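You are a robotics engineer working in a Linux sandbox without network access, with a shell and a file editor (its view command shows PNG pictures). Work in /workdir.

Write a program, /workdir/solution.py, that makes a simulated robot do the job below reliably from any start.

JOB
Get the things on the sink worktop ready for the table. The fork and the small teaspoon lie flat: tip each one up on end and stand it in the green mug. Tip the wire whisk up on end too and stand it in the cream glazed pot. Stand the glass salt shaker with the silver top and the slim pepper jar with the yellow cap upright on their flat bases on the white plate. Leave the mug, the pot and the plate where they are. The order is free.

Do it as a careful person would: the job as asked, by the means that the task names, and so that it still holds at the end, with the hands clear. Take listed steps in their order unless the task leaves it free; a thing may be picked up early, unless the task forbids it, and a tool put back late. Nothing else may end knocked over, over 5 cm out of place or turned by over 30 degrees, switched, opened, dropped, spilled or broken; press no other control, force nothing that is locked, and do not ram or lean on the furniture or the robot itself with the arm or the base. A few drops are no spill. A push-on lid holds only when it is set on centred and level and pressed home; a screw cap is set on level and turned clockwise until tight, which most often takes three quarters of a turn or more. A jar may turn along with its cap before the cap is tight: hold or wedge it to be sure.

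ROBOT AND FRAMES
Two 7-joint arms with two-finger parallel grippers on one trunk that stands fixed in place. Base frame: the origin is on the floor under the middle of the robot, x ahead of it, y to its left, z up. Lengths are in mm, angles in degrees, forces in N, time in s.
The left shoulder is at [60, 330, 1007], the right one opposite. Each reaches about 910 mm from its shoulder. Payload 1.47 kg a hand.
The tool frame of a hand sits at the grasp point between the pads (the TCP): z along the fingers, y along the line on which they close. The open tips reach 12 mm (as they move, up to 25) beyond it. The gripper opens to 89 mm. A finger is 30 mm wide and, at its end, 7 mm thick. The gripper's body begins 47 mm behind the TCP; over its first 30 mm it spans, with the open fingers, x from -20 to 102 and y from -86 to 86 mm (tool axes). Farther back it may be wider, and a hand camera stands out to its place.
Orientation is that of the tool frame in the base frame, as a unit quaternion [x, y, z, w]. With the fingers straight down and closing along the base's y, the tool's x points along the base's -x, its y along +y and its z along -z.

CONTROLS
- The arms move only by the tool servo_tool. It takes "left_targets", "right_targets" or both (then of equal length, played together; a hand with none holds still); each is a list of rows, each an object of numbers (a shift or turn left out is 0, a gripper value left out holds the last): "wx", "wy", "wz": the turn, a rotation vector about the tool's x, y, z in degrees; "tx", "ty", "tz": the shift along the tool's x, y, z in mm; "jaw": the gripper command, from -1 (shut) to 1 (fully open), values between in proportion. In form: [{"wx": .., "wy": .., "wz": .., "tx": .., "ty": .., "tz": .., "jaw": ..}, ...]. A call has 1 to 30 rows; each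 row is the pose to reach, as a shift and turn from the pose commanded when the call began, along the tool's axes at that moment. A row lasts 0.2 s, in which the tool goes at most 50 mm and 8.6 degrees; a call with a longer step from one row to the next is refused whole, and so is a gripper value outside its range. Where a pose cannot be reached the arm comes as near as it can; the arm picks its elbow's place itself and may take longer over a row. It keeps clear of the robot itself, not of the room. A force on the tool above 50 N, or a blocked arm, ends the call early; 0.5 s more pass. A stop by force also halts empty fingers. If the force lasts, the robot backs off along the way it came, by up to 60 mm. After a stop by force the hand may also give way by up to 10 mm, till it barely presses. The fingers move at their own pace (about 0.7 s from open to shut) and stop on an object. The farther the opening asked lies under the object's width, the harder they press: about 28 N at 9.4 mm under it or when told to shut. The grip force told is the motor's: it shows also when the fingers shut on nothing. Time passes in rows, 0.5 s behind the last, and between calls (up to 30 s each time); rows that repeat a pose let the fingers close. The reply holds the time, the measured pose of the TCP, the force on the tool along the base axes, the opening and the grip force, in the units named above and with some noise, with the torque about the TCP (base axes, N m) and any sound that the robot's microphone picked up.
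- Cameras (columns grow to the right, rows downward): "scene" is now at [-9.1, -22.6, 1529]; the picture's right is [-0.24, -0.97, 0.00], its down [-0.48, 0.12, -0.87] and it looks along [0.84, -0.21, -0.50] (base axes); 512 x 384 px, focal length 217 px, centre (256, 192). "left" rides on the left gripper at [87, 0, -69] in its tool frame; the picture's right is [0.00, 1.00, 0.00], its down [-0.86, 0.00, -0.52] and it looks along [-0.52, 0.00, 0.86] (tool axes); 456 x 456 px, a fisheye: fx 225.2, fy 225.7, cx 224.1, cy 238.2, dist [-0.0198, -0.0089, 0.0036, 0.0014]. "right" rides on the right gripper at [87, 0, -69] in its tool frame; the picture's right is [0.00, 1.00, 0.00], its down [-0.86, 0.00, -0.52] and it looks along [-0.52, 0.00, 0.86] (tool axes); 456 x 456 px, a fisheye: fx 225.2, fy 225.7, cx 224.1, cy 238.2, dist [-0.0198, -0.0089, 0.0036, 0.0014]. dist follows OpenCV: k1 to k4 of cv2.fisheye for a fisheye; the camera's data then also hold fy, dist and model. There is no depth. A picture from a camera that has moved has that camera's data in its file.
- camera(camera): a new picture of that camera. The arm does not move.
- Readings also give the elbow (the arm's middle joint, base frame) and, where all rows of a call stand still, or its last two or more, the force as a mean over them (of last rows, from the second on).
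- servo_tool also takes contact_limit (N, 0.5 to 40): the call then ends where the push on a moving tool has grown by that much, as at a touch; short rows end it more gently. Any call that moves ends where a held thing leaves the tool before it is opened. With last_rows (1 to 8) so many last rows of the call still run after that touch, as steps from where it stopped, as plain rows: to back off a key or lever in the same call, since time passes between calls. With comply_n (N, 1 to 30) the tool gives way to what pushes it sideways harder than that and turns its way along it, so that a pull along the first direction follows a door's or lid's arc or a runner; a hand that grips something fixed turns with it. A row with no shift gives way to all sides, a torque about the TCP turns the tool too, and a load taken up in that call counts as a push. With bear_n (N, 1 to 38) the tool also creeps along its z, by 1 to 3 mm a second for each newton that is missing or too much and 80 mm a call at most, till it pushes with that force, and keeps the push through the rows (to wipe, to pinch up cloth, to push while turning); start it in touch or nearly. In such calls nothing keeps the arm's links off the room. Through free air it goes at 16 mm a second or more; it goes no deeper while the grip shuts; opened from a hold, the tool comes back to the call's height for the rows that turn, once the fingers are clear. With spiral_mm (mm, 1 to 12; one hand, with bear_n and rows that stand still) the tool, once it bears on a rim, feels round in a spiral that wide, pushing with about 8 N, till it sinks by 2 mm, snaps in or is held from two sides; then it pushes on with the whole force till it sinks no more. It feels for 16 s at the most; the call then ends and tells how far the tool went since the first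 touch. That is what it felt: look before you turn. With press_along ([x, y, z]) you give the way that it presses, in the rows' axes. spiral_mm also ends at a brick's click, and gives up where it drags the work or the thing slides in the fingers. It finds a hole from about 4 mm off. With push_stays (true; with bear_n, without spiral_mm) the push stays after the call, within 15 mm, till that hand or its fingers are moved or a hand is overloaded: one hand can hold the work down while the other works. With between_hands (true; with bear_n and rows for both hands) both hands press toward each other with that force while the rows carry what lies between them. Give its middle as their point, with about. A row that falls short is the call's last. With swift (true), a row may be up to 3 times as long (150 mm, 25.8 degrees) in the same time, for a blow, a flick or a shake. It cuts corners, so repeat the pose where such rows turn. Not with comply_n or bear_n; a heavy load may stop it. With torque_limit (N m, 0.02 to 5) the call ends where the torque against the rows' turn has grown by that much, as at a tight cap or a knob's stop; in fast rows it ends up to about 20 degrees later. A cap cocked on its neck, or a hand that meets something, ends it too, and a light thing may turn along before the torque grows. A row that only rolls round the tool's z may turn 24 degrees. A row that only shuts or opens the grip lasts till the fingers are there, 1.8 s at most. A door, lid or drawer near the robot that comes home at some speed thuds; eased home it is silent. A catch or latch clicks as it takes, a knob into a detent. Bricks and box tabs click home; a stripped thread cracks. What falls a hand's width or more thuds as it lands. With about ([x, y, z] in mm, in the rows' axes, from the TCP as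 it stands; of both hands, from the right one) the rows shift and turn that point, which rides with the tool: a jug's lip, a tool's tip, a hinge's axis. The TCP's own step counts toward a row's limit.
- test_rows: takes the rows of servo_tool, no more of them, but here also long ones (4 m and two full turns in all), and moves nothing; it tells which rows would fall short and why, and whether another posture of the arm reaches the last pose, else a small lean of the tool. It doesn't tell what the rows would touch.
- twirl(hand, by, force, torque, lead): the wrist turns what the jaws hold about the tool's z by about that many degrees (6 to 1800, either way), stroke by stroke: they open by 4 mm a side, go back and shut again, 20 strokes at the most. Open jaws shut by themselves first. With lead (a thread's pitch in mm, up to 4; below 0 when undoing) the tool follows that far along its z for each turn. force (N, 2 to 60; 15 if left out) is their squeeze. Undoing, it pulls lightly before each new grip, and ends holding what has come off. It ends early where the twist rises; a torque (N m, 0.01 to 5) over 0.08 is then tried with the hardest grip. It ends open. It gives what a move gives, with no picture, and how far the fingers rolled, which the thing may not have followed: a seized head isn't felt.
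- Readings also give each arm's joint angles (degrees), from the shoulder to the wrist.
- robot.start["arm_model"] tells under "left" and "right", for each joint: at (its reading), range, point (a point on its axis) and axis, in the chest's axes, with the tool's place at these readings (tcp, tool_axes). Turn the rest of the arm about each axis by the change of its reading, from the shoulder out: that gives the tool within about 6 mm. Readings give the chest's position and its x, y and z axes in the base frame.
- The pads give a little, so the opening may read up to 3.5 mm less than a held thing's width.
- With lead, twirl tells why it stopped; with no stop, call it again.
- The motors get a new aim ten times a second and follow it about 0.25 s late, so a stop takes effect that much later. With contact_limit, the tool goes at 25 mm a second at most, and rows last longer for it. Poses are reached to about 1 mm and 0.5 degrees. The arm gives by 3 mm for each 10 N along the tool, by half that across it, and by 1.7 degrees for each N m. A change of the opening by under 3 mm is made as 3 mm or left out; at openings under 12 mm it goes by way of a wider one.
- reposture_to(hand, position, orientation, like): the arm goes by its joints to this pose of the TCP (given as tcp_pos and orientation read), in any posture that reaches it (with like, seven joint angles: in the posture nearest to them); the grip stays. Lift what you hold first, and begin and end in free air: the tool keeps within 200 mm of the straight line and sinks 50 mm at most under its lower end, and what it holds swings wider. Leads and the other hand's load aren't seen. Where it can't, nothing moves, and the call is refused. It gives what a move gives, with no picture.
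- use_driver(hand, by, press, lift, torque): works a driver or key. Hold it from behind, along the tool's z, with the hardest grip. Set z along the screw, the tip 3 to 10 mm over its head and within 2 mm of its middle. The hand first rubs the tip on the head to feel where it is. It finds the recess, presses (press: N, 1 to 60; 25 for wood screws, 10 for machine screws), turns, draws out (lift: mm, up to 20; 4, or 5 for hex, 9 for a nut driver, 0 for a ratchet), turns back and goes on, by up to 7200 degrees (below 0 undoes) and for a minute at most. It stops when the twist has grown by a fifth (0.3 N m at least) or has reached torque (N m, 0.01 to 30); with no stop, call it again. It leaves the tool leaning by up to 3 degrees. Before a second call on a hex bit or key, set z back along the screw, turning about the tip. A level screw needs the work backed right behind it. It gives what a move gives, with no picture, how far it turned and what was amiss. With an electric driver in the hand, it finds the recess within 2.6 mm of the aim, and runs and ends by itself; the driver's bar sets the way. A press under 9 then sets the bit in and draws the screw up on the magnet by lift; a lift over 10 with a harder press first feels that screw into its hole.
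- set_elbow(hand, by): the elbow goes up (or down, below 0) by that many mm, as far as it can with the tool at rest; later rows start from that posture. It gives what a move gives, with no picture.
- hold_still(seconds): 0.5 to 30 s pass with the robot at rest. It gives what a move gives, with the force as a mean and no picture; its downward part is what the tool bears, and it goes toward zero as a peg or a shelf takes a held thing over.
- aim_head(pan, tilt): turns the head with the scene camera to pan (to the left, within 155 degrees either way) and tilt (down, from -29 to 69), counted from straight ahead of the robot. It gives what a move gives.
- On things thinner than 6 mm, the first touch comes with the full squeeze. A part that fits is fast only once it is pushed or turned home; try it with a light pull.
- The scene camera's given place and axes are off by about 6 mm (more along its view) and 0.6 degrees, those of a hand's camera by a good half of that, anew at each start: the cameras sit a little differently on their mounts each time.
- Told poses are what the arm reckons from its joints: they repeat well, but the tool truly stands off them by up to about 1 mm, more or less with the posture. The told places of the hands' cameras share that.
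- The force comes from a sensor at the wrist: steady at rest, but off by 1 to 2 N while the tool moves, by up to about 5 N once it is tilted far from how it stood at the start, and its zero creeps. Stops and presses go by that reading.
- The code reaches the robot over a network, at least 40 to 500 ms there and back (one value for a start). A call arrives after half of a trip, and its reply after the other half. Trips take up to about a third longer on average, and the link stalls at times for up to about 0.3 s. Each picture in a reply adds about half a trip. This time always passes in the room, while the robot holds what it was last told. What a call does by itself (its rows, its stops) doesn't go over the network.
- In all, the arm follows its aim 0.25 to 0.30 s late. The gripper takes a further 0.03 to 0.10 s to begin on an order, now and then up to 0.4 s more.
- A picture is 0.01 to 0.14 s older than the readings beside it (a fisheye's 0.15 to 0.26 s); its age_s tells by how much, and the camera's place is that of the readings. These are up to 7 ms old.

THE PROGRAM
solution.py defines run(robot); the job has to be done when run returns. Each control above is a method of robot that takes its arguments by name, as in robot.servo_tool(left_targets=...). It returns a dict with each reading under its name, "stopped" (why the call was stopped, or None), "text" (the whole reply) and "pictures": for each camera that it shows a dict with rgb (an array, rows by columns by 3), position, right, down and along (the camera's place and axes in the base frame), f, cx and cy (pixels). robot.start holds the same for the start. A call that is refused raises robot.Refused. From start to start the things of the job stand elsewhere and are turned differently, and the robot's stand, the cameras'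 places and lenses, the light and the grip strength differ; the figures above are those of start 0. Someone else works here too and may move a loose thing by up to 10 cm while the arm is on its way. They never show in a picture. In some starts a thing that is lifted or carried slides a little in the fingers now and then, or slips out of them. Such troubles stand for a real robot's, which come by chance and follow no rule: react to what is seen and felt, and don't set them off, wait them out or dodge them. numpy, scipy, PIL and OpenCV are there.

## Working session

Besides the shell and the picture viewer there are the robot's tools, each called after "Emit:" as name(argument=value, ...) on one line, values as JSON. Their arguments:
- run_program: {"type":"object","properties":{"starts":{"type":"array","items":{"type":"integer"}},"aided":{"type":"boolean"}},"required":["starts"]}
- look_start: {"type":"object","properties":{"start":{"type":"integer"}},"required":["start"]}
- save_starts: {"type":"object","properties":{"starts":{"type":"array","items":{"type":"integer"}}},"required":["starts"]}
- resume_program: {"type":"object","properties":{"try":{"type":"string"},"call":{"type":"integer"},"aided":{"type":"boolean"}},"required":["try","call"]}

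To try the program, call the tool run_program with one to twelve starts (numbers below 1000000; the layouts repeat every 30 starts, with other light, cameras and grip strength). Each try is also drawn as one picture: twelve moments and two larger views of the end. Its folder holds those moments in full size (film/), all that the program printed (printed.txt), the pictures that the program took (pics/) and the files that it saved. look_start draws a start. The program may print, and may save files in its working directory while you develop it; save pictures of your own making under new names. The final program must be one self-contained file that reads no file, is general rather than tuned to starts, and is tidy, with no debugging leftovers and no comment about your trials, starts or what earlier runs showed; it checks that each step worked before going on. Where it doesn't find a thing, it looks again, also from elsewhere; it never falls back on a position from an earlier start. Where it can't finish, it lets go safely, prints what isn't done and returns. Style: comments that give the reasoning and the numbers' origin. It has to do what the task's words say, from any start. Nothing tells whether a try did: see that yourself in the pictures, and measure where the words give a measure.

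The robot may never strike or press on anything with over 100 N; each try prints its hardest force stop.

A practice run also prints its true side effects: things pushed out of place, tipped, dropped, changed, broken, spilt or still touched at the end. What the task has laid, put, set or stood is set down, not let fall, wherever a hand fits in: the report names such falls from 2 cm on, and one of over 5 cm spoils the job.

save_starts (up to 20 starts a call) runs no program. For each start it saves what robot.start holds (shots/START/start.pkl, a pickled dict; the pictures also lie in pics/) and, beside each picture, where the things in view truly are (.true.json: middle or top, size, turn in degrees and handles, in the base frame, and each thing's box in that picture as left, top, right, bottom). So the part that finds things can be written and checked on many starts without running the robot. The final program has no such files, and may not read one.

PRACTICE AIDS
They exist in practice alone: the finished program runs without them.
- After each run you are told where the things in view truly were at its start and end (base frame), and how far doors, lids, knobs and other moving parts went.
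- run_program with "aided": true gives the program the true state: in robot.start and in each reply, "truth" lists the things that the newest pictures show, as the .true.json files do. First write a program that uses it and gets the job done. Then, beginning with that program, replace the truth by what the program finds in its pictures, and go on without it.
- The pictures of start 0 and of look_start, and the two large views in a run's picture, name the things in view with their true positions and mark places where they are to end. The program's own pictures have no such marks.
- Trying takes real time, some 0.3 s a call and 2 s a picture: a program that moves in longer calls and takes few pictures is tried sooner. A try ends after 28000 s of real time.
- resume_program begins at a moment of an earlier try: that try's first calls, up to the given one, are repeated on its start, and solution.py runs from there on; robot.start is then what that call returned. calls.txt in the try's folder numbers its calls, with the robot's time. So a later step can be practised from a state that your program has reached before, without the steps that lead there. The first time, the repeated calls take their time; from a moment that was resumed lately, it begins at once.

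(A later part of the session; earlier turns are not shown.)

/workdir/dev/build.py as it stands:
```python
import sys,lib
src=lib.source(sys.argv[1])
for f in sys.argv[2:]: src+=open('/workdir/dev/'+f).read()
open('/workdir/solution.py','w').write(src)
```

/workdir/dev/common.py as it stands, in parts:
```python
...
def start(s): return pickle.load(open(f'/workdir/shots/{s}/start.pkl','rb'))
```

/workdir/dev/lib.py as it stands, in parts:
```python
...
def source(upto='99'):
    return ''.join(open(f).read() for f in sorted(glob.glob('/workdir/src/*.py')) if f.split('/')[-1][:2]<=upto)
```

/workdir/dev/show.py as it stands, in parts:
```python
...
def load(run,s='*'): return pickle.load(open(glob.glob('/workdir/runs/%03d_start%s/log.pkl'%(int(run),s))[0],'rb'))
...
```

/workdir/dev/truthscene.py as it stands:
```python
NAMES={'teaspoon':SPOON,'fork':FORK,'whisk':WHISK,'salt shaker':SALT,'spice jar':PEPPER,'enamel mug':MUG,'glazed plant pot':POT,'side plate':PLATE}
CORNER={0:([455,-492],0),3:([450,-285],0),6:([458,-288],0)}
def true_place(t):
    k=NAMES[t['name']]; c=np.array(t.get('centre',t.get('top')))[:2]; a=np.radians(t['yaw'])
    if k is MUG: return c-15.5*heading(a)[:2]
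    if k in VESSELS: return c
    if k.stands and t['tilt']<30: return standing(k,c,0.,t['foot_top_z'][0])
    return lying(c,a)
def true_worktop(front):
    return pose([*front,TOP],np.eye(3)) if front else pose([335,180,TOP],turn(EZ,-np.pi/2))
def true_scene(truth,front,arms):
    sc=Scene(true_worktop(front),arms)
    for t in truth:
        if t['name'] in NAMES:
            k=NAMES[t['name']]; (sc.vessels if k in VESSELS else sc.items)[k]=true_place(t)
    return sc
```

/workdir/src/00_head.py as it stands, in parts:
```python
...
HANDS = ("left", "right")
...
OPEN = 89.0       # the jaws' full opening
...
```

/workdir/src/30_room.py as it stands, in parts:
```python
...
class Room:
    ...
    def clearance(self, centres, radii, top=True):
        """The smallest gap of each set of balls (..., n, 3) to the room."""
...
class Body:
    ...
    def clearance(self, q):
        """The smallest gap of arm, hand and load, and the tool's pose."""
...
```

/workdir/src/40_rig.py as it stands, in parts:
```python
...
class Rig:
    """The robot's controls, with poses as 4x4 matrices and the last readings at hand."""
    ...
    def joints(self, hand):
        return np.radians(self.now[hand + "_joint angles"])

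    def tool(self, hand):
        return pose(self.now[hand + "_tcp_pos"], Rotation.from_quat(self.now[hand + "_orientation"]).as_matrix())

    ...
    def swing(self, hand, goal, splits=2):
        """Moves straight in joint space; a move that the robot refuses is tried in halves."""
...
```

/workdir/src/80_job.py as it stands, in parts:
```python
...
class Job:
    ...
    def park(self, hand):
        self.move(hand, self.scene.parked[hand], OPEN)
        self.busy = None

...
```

```bash
cd /workdir && awk '$2>215 && $2<256' runs/013_start4/calls.txt; ls runs/013_start4/pics | sed -n '60,75p' | tr '\n' ' '
```

```text
116 215.6 s reposture_to
117 218.1 s reposture_to
118 220.8 s servo_tool
119 222.1 s hold_still
120 222.5 s camera
121 224.6 s servo_tool
122 225.7 s servo_tool
123 229.6 s servo_tool
124 231.5 s servo_tool
125 233.4 s servo_tool
126 234.8 s hold_still
127 235.1 s camera
128 235.7 s camera
129 239.1 s reposture_to
130 241.2 s reposture_to
131 243.6 s reposture_to
132 244.9 s hold_still
133 245.3 s camera
134 245.8 s camera
135 250.8 s servo_tool
136 252.5 s servo_tool
137 254.2 s servo_tool
154_right.png 155_scene.json 155_scene.png 160_right.json 160_right.png 161_scene.json 161_scene.png 170_right.json 170_right.png 175_right.json 175_right.png 181_right.json 181_right.png 189_right.json 189_right.png 190_scene.json 
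```

```bash
cd /workdir && cat > dev/exp_rep.py <<'E'
def run(robot):
    np.set_printoptions(precision=0,suppress=True,linewidth=170)
    rig=Rig(robot); h='right'; a=rig.arms[h]
    print('now',np.degrees(rig.joints(h)),rig.tool(h)[:3,3])
    goal=np.radians([14,28,-15,73,12,-23,13.])
    for k in range(3):
        rig.swing(h,goal); print(np.degrees(rig.joints(h)),rig.tool(h)[:3,3],rig.now['clock'])
    print(rig.now['text'][-600:])
    for g in ([14,28,-15,73,12,0,13.],[14,28,-15,73,12,-10,13.],[14,28,-15,73,12,-23,13.],[14,28,-15,73,12,-40,13.],[30,28,-35,73,12,-40,13.],[14,28,-15,73,30,-23,13.]):
        rig.swing(h,np.radians(g)); print(np.array(g),np.degrees(rig.joints(h)),rig.now['clock'])
E
python3 dev/build.py 40 exp_rep.py
```

```text
(no output)
```

Emit:
resume_program(try="013_start4", call=130)

```text
start 4: the program ran to its end; ended at 256 s after 9 calls; force stops 0; side effects: whisk is still touched; picture: runs/014_start4/film.png
truly, at the start (base frame, mm): teaspoon middle [384.0, 77.0, 917.0], turned -83.0 degrees; enamel mug middle [837.0, 76.0, 950.0], turned 159.0 degrees; fork middle [515.0, 94.0, 921.0], turned -76.0 degrees; whisk middle [540.0, -78.0, 937.0], turned 180.0 degrees; glazed plant pot middle [872.0, -239.0, 1017.0], turned -24.0 degrees; spice jar middle [378.0, -373.0, 960.0], turned 97.0 degrees; side plate top [590.0, -299.0, 916.0], turned 84.0 degrees; salt shaker middle [386.0, -217.0, 954.0], turned -49.0 degrees; lid middle [378.0, -373.0, 1004.0], turned 97.0 degrees
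truly, at the end (base frame, mm): teaspoon middle [871.0, 7.0, 917.0], turned 160.0 degrees; enamel mug middle [837.0, 78.0, 950.0], turned 158.0 degrees; fork middle [884.0, 71.0, 986.0], turned 176.0 degrees; whisk middle [842.0, -295.0, 1280.0], turned 66.0 degrees; glazed plant pot middle [872.0, -239.0, 1017.0], turned -24.0 degrees; spice jar middle [378.0, -373.0, 960.0], turned 97.0 degrees; side plate top [590.0, -299.0, 916.0], turned 84.0 degrees; salt shaker middle [386.0, -217.0, 954.0], turned -49.0 degrees
truly, parts that move: sink unit cupboard door turns from 0 (shut) to 94 (open) degrees: 0 at the start, 0 to 0 on the way, 0 at the end; tap spout turns from 0 (shut) to 60 (open) degrees: 0 at the start, 0 to 0 on the way, 0 at the end
now [13. 24. -7. 64. 14.  7. 16.] [ 812. -236. 1398.]
[-10.  32.  36.  64.  40. -28. -42.] [ 815. -309. 1386.] 243.6
[ 13.  28. -13.  73.  12. -23.  12.] [ 814. -309. 1386.] 245.8
[ 13.  28. -13.  73.  12. -23.  12.] [ 815. -310. 1386.] 246.9
3, 0.01, 0.0]
left_grip_width: 88.8
left_finger_force: 0.1
left_joint angles: [46.3, -29.1, -7.5, 70.0, -5.7, 138.9, -144.4]
left_elbow: [-1.9, 404.9, 1288.0]
right_tcp_pos: [814.6, -309.6, 1386.4]
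right_orientation: [0.614, -0.108, 0.774, -0.104]
right_contact_force: [-3.6, 3.2, 4.9]
right_ft_torque: [0.13, 0.98, -0.44]
right_grip_width: 20.8
right_finger_force: 28.0
right_joint angles: [12.9, 27.9, -13.2, 72.9, 12.2, -23.0, 11.6]
right_elbow: [240.0, -300.9, 1242.0]
chest position: [0.0, 0.0, 1007.1]
chest axes: [[1.0, 0.0, 0.0], [0.0, 1.0, 0.0], [0.0, 0.0, 1.0]]
head pan, tilt: [-4.5, 38.0]
[ 14.  28. -15.  73.  12.   0.  13.] [ 15.  28. -16.  73.  14.  -0.  12.] 248.5
[ 14.  28. -15.  73.  12. -10.  13.] [ 15.  28. -15.  73.  14. -10.  11.] 249.8
[ 14.  28. -15.  73.  12. -23.  13.] [ 14.  28. -14.  73.  14. -23.  11.] 251.2
[ 14.  28. -15.  73.  12. -40.  13.] [ 13.  28. -13.  73.  12. -40.  12.] 252.7
[ 30.  28. -35.  73.  12. -40.  13.] [ 29.  28. -33.  73.  12. -40.  12.] 254.2
[ 14.  28. -15.  73.  30. -23.  13.] [ 14.  28. -15.  73.  31. -23.  12.] 255.8
```

```bash
cd /workdir && cat > dev/exp_rep.py <<'E'
def run(robot):
    np.set_printoptions(precision=0,suppress=True,linewidth=170)
    job=Job(robot); rig,scene=job.rig,job.scene; h='left'; a=rig.arms[h]
    for x in HANDS[::-1]: job.park(x)
    body=scene.body(h,OPEN); rng=np.random.default_rng(1); out=[]
    while len(out)<220:
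        q0=rig.joints(h); s=rng.choice([.15,.4,.7])
        q=np.clip(q0+rng.normal(size=7)*s*[.5,.4,.6,.5,1,1,1.3],*np.radians([[-40,-20,-70,45,-100,-60,-150],[50,50,70,120,100,130,150]]))
        t=np.linspace(0,1,12)[:,None]; gap,tool=body.clearance(q0+t*(q-q0)); tcp=tool[:,:3,3]
        if gap[1:].min()<38 or tcp[-1,1]<50 or tcp[-1,0]<300: continue
        if np.linalg.norm(tcp-(tcp[0]+t*(tcp[-1]-tcp[0])),axis=1).max()>100 or min(tcp[0,2],tcp[-1,2])-tcp[:,2].min()>25: continue
        c=rig.now['clock']
        try: rig.swing(h,q,0)
        except Setback as e: print('refused',np.degrees(q0),np.degrees(q),str(e)[-60:]); out.append((q0,q,None,0)); continue
        out.append((q0,q,rig.joints(h),rig.now['clock']-c))
        if np.abs(rig.joints(h)-q).max()>.15: print(len(out),np.degrees(q0),np.degrees(q),np.degrees(rig.joints(h)))
    pickle.dump(out,open('rep.pkl','wb'))
E
python3 dev/build.py 80 truthscene.py eyes_truth.py exp_rep.py
```

```text
(no output)
```

Emit:
run_program(starts=[2], aided=true)

```text
start 2: the simulator could not run this start; take another
```

```bash
cd /workdir; ls runs runs/015*; cat runs/015*/printed.txt | head
```

```text
runs:
002_start1
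004_start1
005_start1
006_start0
007_start23
008_start1
009_start1
010_start25
011_start23
012_start23
013_start0
013_start13
013_start4
014_start4
015_start2

runs/015_start2:
pics
printed.txt
solution.py
49 [ 38. -11.   3.  63. -99. 123.  26.] [ 39.   1.  27.  64. -62. 130.  13.] [ 49.   1.  16.  64. -62. 130.  13.]
69 [ 12.  -7. -11.  45. -24. 130. -73.] [ 17.  -7. -22.  47. -27. 117. -64.] [  8.  -7. -16.  46. -25. 117. -65.]
79 [  32.   16.   -3.   44.  -15.   95. -139.] [  19.   -1.   15.   45.  -31.   93. -150.] [  35.    0.   -1.   44.  -31.   94. -150.]
122 [-33.  15.   3.  96.  -3.  -1. -16.] [-36.  23.   9. 113.   9. -14. -33.] [-34.  23.   4. 113.  -4. -14. -20.]
164 [ -24.   -3.   16.  120.   46.  -51. -117.] [ -37.   -1.   33.  120.  -51.  -60. -128.] [ -20.   -1.   16.  120.  -51.  -60. -128.]
165 [ -20.   -1.   16.  120.  -51.  -60. -128.] [  -3.    3.    7.   87. -100.  -60. -104.] [ -15.    3.   19.   87. -100.  -60. -104.]
167 [ -24.  -16.   -4.   80.  -65.   -2. -117.] [   4.    5.   -7.   54.  -85.  -60. -104.] [  -6.    5.    4.   53.  -87.  -59. -104.]
168 [  -6.    5.    4.   53.  -87.  -59. -104.] [ -10.   16.   -4.   53.  -51.  -56. -145.] [  15.   21.  -48.   50.  -36.  -62. -134.]
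169 [  15.   21.  -48.   50.  -36.  -62. -134.] [  11.   27.  -51.   63.   -7.  -60. -149.] [ 89. -35. -67.  80. 146.  36. -25.]
```

Emit:
run_program(starts=[5], aided=true)

```text
start 5: the program ran to its end; ended at 400 s after 224 calls; force stops 0; side effects: none; picture: runs/016_start5/film.png
truly, at the start (base frame, mm): teaspoon middle [556.0, 143.0, 917.0], turned -23.0 degrees; enamel mug middle [859.0, 60.0, 950.0], turned -160.0 degrees; fork middle [540.0, 21.0, 921.0], turned -180.0 degrees; whisk middle [540.0, -44.0, 937.0], turned -180.0 degrees; glazed plant pot middle [853.0, -165.0, 1017.0], turned 107.0 degrees; spice jar middle [424.0, -113.0, 960.0], turned 179.0 degrees; side plate top [570.0, -202.0, 916.0], turned -5.0 degrees; salt shaker middle [387.0, 37.0, 954.0], turned 10.0 degrees; lid middle [424.0, -113.0, 1004.0], turned 179.0 degrees
truly, at the end (base frame, mm): teaspoon middle [556.0, 143.0, 917.0], turned -23.0 degrees; enamel mug middle [859.0, 60.0, 950.0], turned -160.0 degrees; fork middle [540.0, 21.0, 921.0], turned -180.0 degrees; whisk middle [540.0, -44.0, 937.0], turned -180.0 degrees; glazed plant pot middle [853.0, -165.0, 1017.0], turned 107.0 degrees; spice jar middle [424.0, -113.0, 960.0], turned 179.0 degrees; side plate top [570.0, -202.0, 916.0], turned -5.0 degrees; salt shaker middle [387.0, 37.0, 954.0], turned 10.0 degrees
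45 [ 42.  -8.   1.  59. -99.  96.  26.] [ 43.   4.  26.  60. -62. 112.  14.] [ 52.   4.  15.  61. -61. 111.  14.]
144 [ 19. -15. -13.  80. -75. -60.  -5.] [-13. -20. -19. 103. -47. -41. -27.] [-133.  -37.   43.   92.  -32.  -73.   28.]
152 [-10.  -1.  10.  83.  97. -40.   8.] [-35.   5.   6.  99.  73. -60. 104.] [-143.  -44.   79.   96.  125.  -21.   90.]
165 [-23. -10. -23.  98. 100.  87.  42.] [-35.   0.   5. 104.  88. 115.  26.] [-14.   0. -16. 104.  88. 115.  26.]
200 [-22.  18. -47.  71.  18.   1.  85.] [-19.  29. -49.  59.   2. -18.  50.] [-19.  30. -54.  59.  -5. -18.  60.]
```

```bash
cd /workdir/dev && cat >> eyes_truth.py <<'E'
E
cat > guard.py <<'E'
# ---- development only: end a run that takes too long
import signal as _signal, threading as _threading, os as _os, time as _time, sys as _sys
_guarded=run
def run(robot):
    def stop():
        print('GUARD: out of time'); _sys.stdout.flush(); _os._exit(3)
    t=_threading.Timer(1500,stop); t.daemon=True; t.start()
    try: _guarded(robot)
    finally: t.cancel()
E
cat > build.py <<'E'
import sys,lib
src=lib.source(sys.argv[1])
for f in sys.argv[2:]+(['guard.py'] if sys.argv[2:] else []): src+=open('/workdir/dev/'+f).read()
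open('/workdir/solution.py','w').write(src)
compile(src,'solution.py','exec')
E
python3 - <<'E'
import pickle,numpy as np
np.set_printoptions(precision=0,suppress=True,linewidth=170)
o=pickle.load(open('../runs/016_start5/rep.pkl','rb'))
for i,(a,b,c,t) in enumerate(o):
    if b[5]<np.radians(-5): print(i+1,np.degrees(a),np.degrees(b),None if c is None else np.degrees(np.abs(c-b).max()).round(),round(t,1))
print(sum(b[5]>0 for a,b,c,t in o), np.percentile([np.degrees(np.abs(c-b).max()) for a,b,c,t in o if c is not None],[50,90,97]))
d=np.array([(np.abs(b-a).max(),t) for a,b,c,t in o]); print(np.polyfit(np.degrees(d[:,0]),d[:,1],1)*100)
E
```

```text
33 [ -42.  -10.   15.  116. -100.   38. -139.] [ -40.  -20.    1.  120. -100.  -30.  -95.] 1.0 2.2
34 [ -39.  -20.    0.  120. -100.  -29.  -95.] [ -30.   -6.   -8.  120. -100.   -6. -121.] 1.0 1.4
85 [  17.   30.  -61.  104.  -37.    0. -117.] [  16.   33.  -68.  111.  -40.  -10. -119.] 2.0 1.9
86 [  16.   33.  -69.  111.  -42.  -10. -117.] [   8.   30.  -68.  106.  -61.  -28. -150.] 2.0 2.3
87 [   9.   31.  -69.  106.  -62.  -29. -148.] [  10.   35.  -59.   85.  -44.  -29. -150.] 1.0 1.3
88 [  11.   35.  -60.   85.  -45.  -30. -149.] [  14.   37.  -57.   89.  -37.  -30. -150.] 3.0 1.8
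114 [-17.  19.  45.  74.   4.  46. -86.] [-16.  13.  56.  80. -11. -57. -87.] 2.0 3.6
115 [-15.  13.  54.  80. -10. -57. -87.] [ -9.  18.  51.  85.  13. -60. -43.] 3.0 2.6
116 [ -8.  17.  48.  85.  13. -60. -42.] [-13.  14.  36.  81.  24. -49. -41.] 2.0 1.2
117 [-12.  14.  34.  81.  24. -49. -40.] [  8.  16.  27.  84.  20. -32. -84.] 1.0 1.7
127 [  50.  -20.  -49.   95.  -16.    4. -148.] [  45.  -20.  -48.   88.  -50.  -32. -112.] 4.0 2.4
128 [  42.  -18.  -48.   86.  -51.  -33. -108.] [  42.  -18.  -49.   90.  -47.  -38. -118.] 3.0 1.0
129 [  38.  -17.  -48.   89.  -47.  -40. -114.] [  34.  -20.  -40.   85.  -65.  -47. -123.] 3.0 1.4
130 [  31.  -20.  -39.   85.  -64.  -47. -122.] [  27.  -18.  -37.   90.  -46.  -23. -107.] 3.0 2.2
139 [ 19. -12.  -6. 114. -58.  -1. -55.] [ 24. -16.  -7. 112. -60. -10. -70.] 4.0 2.0
142 [  4. -16. -12.  56. -78.   3. -53.] [ 15. -10. -20.  66. -58. -25.  10.] 2.0 2.1
143 [ 15. -10. -19.  67. -56. -25.   8.] [ 20. -15. -14.  80. -75. -60.  -6.] 1.0 1.7
144 [ 19. -15. -13.  80. -75. -60.  -5.] [-13. -20. -19. 103. -47. -41. -27.] 120.0 3.8
145 [-133.  -37.   43.   92.  -32.  -73.   28.] [-40. -20.  40.  95. -20. -60.  24.] 3.0 2.8
146 [-37. -19.  39.  96. -19. -60.  21.] [-40. -18.  45.  98. -13. -53.  43.] 3.0 1.2
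148 [-38. -20.  22.  92.  24.   3.  28.] [-10.   1.  19.  66.   4. -60.  40.] 6.0 2.2
149 [-16.   1.  25.  66.   4. -60.  40.] [ -7. -17.  24.  69.  33. -28.  64.] 1.0 1.5
150 [ -5. -17.  24.  70.  33. -29.  63.] [-10.  -6.  15.  69.  69. -26.  22.] 2.0 2.5
151 [ -8.  -6.  14.  69.  68. -26.  22.] [-11.  -0.  12.  83.  98. -41.   7.] 1.0 1.4
152 [-10.  -1.  10.  83.  97. -40.   8.] [-35.   5.   6.  99.  73. -60. 104.] 108.0 4.3
153 [-143.  -44.   79.   96.  125.  -21.   90.] [-40. -20.  59.  94. 100. -26.  59.] 2.0 2.9
154 [-38. -19.  58.  94.  98. -27.  60.] [-23.  -1.  44. 102. 100. -50.  65.] 1.0 1.4
155 [-25.  -1.  44. 102. 100. -50.  65.] [-28.  -4.  37. 108.  38. -12.  50.] 4.0 2.1
197 [ -4.  14. -41.  70.  53.   4.  39.] [-23.  14. -37.  63.  38. -11.  89.] 5.0 1.9
198 [-22.  15. -38.  62.  43. -10.  85.] [-24.  14. -44.  63.  36. -12.  72.] 2.0 1.1
200 [-22.  18. -47.  71.  18.   1.  85.] [-19.  29. -49.  59.   2. -18.  50.] 10.0 1.6
207 [ -9.  26. -52.  94.  37.  24.  15.] [ 14.  31. -54.  86. -10. -37.  85.] 3.0 2.1
208 [ 12.  30. -50.  86.  -9. -36.  82.] [ 12.  25. -28.  98.  -7. -13.  77.] 1.0 1.4
218 [ -2.   5. -13.  72. -52.   2. 151.] [ -5.   8.  -8.  71. -53. -32.  94.] 8.0 2.8
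219 [  2.   8. -16.  71. -53. -33.  96.] [  4.   3.  -6.  68. -49. -29.  98.] 4.0 1.1
220 [  8.   3. -10.  68. -49. -29.  98.] [ 15. -10. -11.  65. -47. -35.  79.] 5.0 1.2
178 [1. 4. 8.]
[  2. 119.]
```

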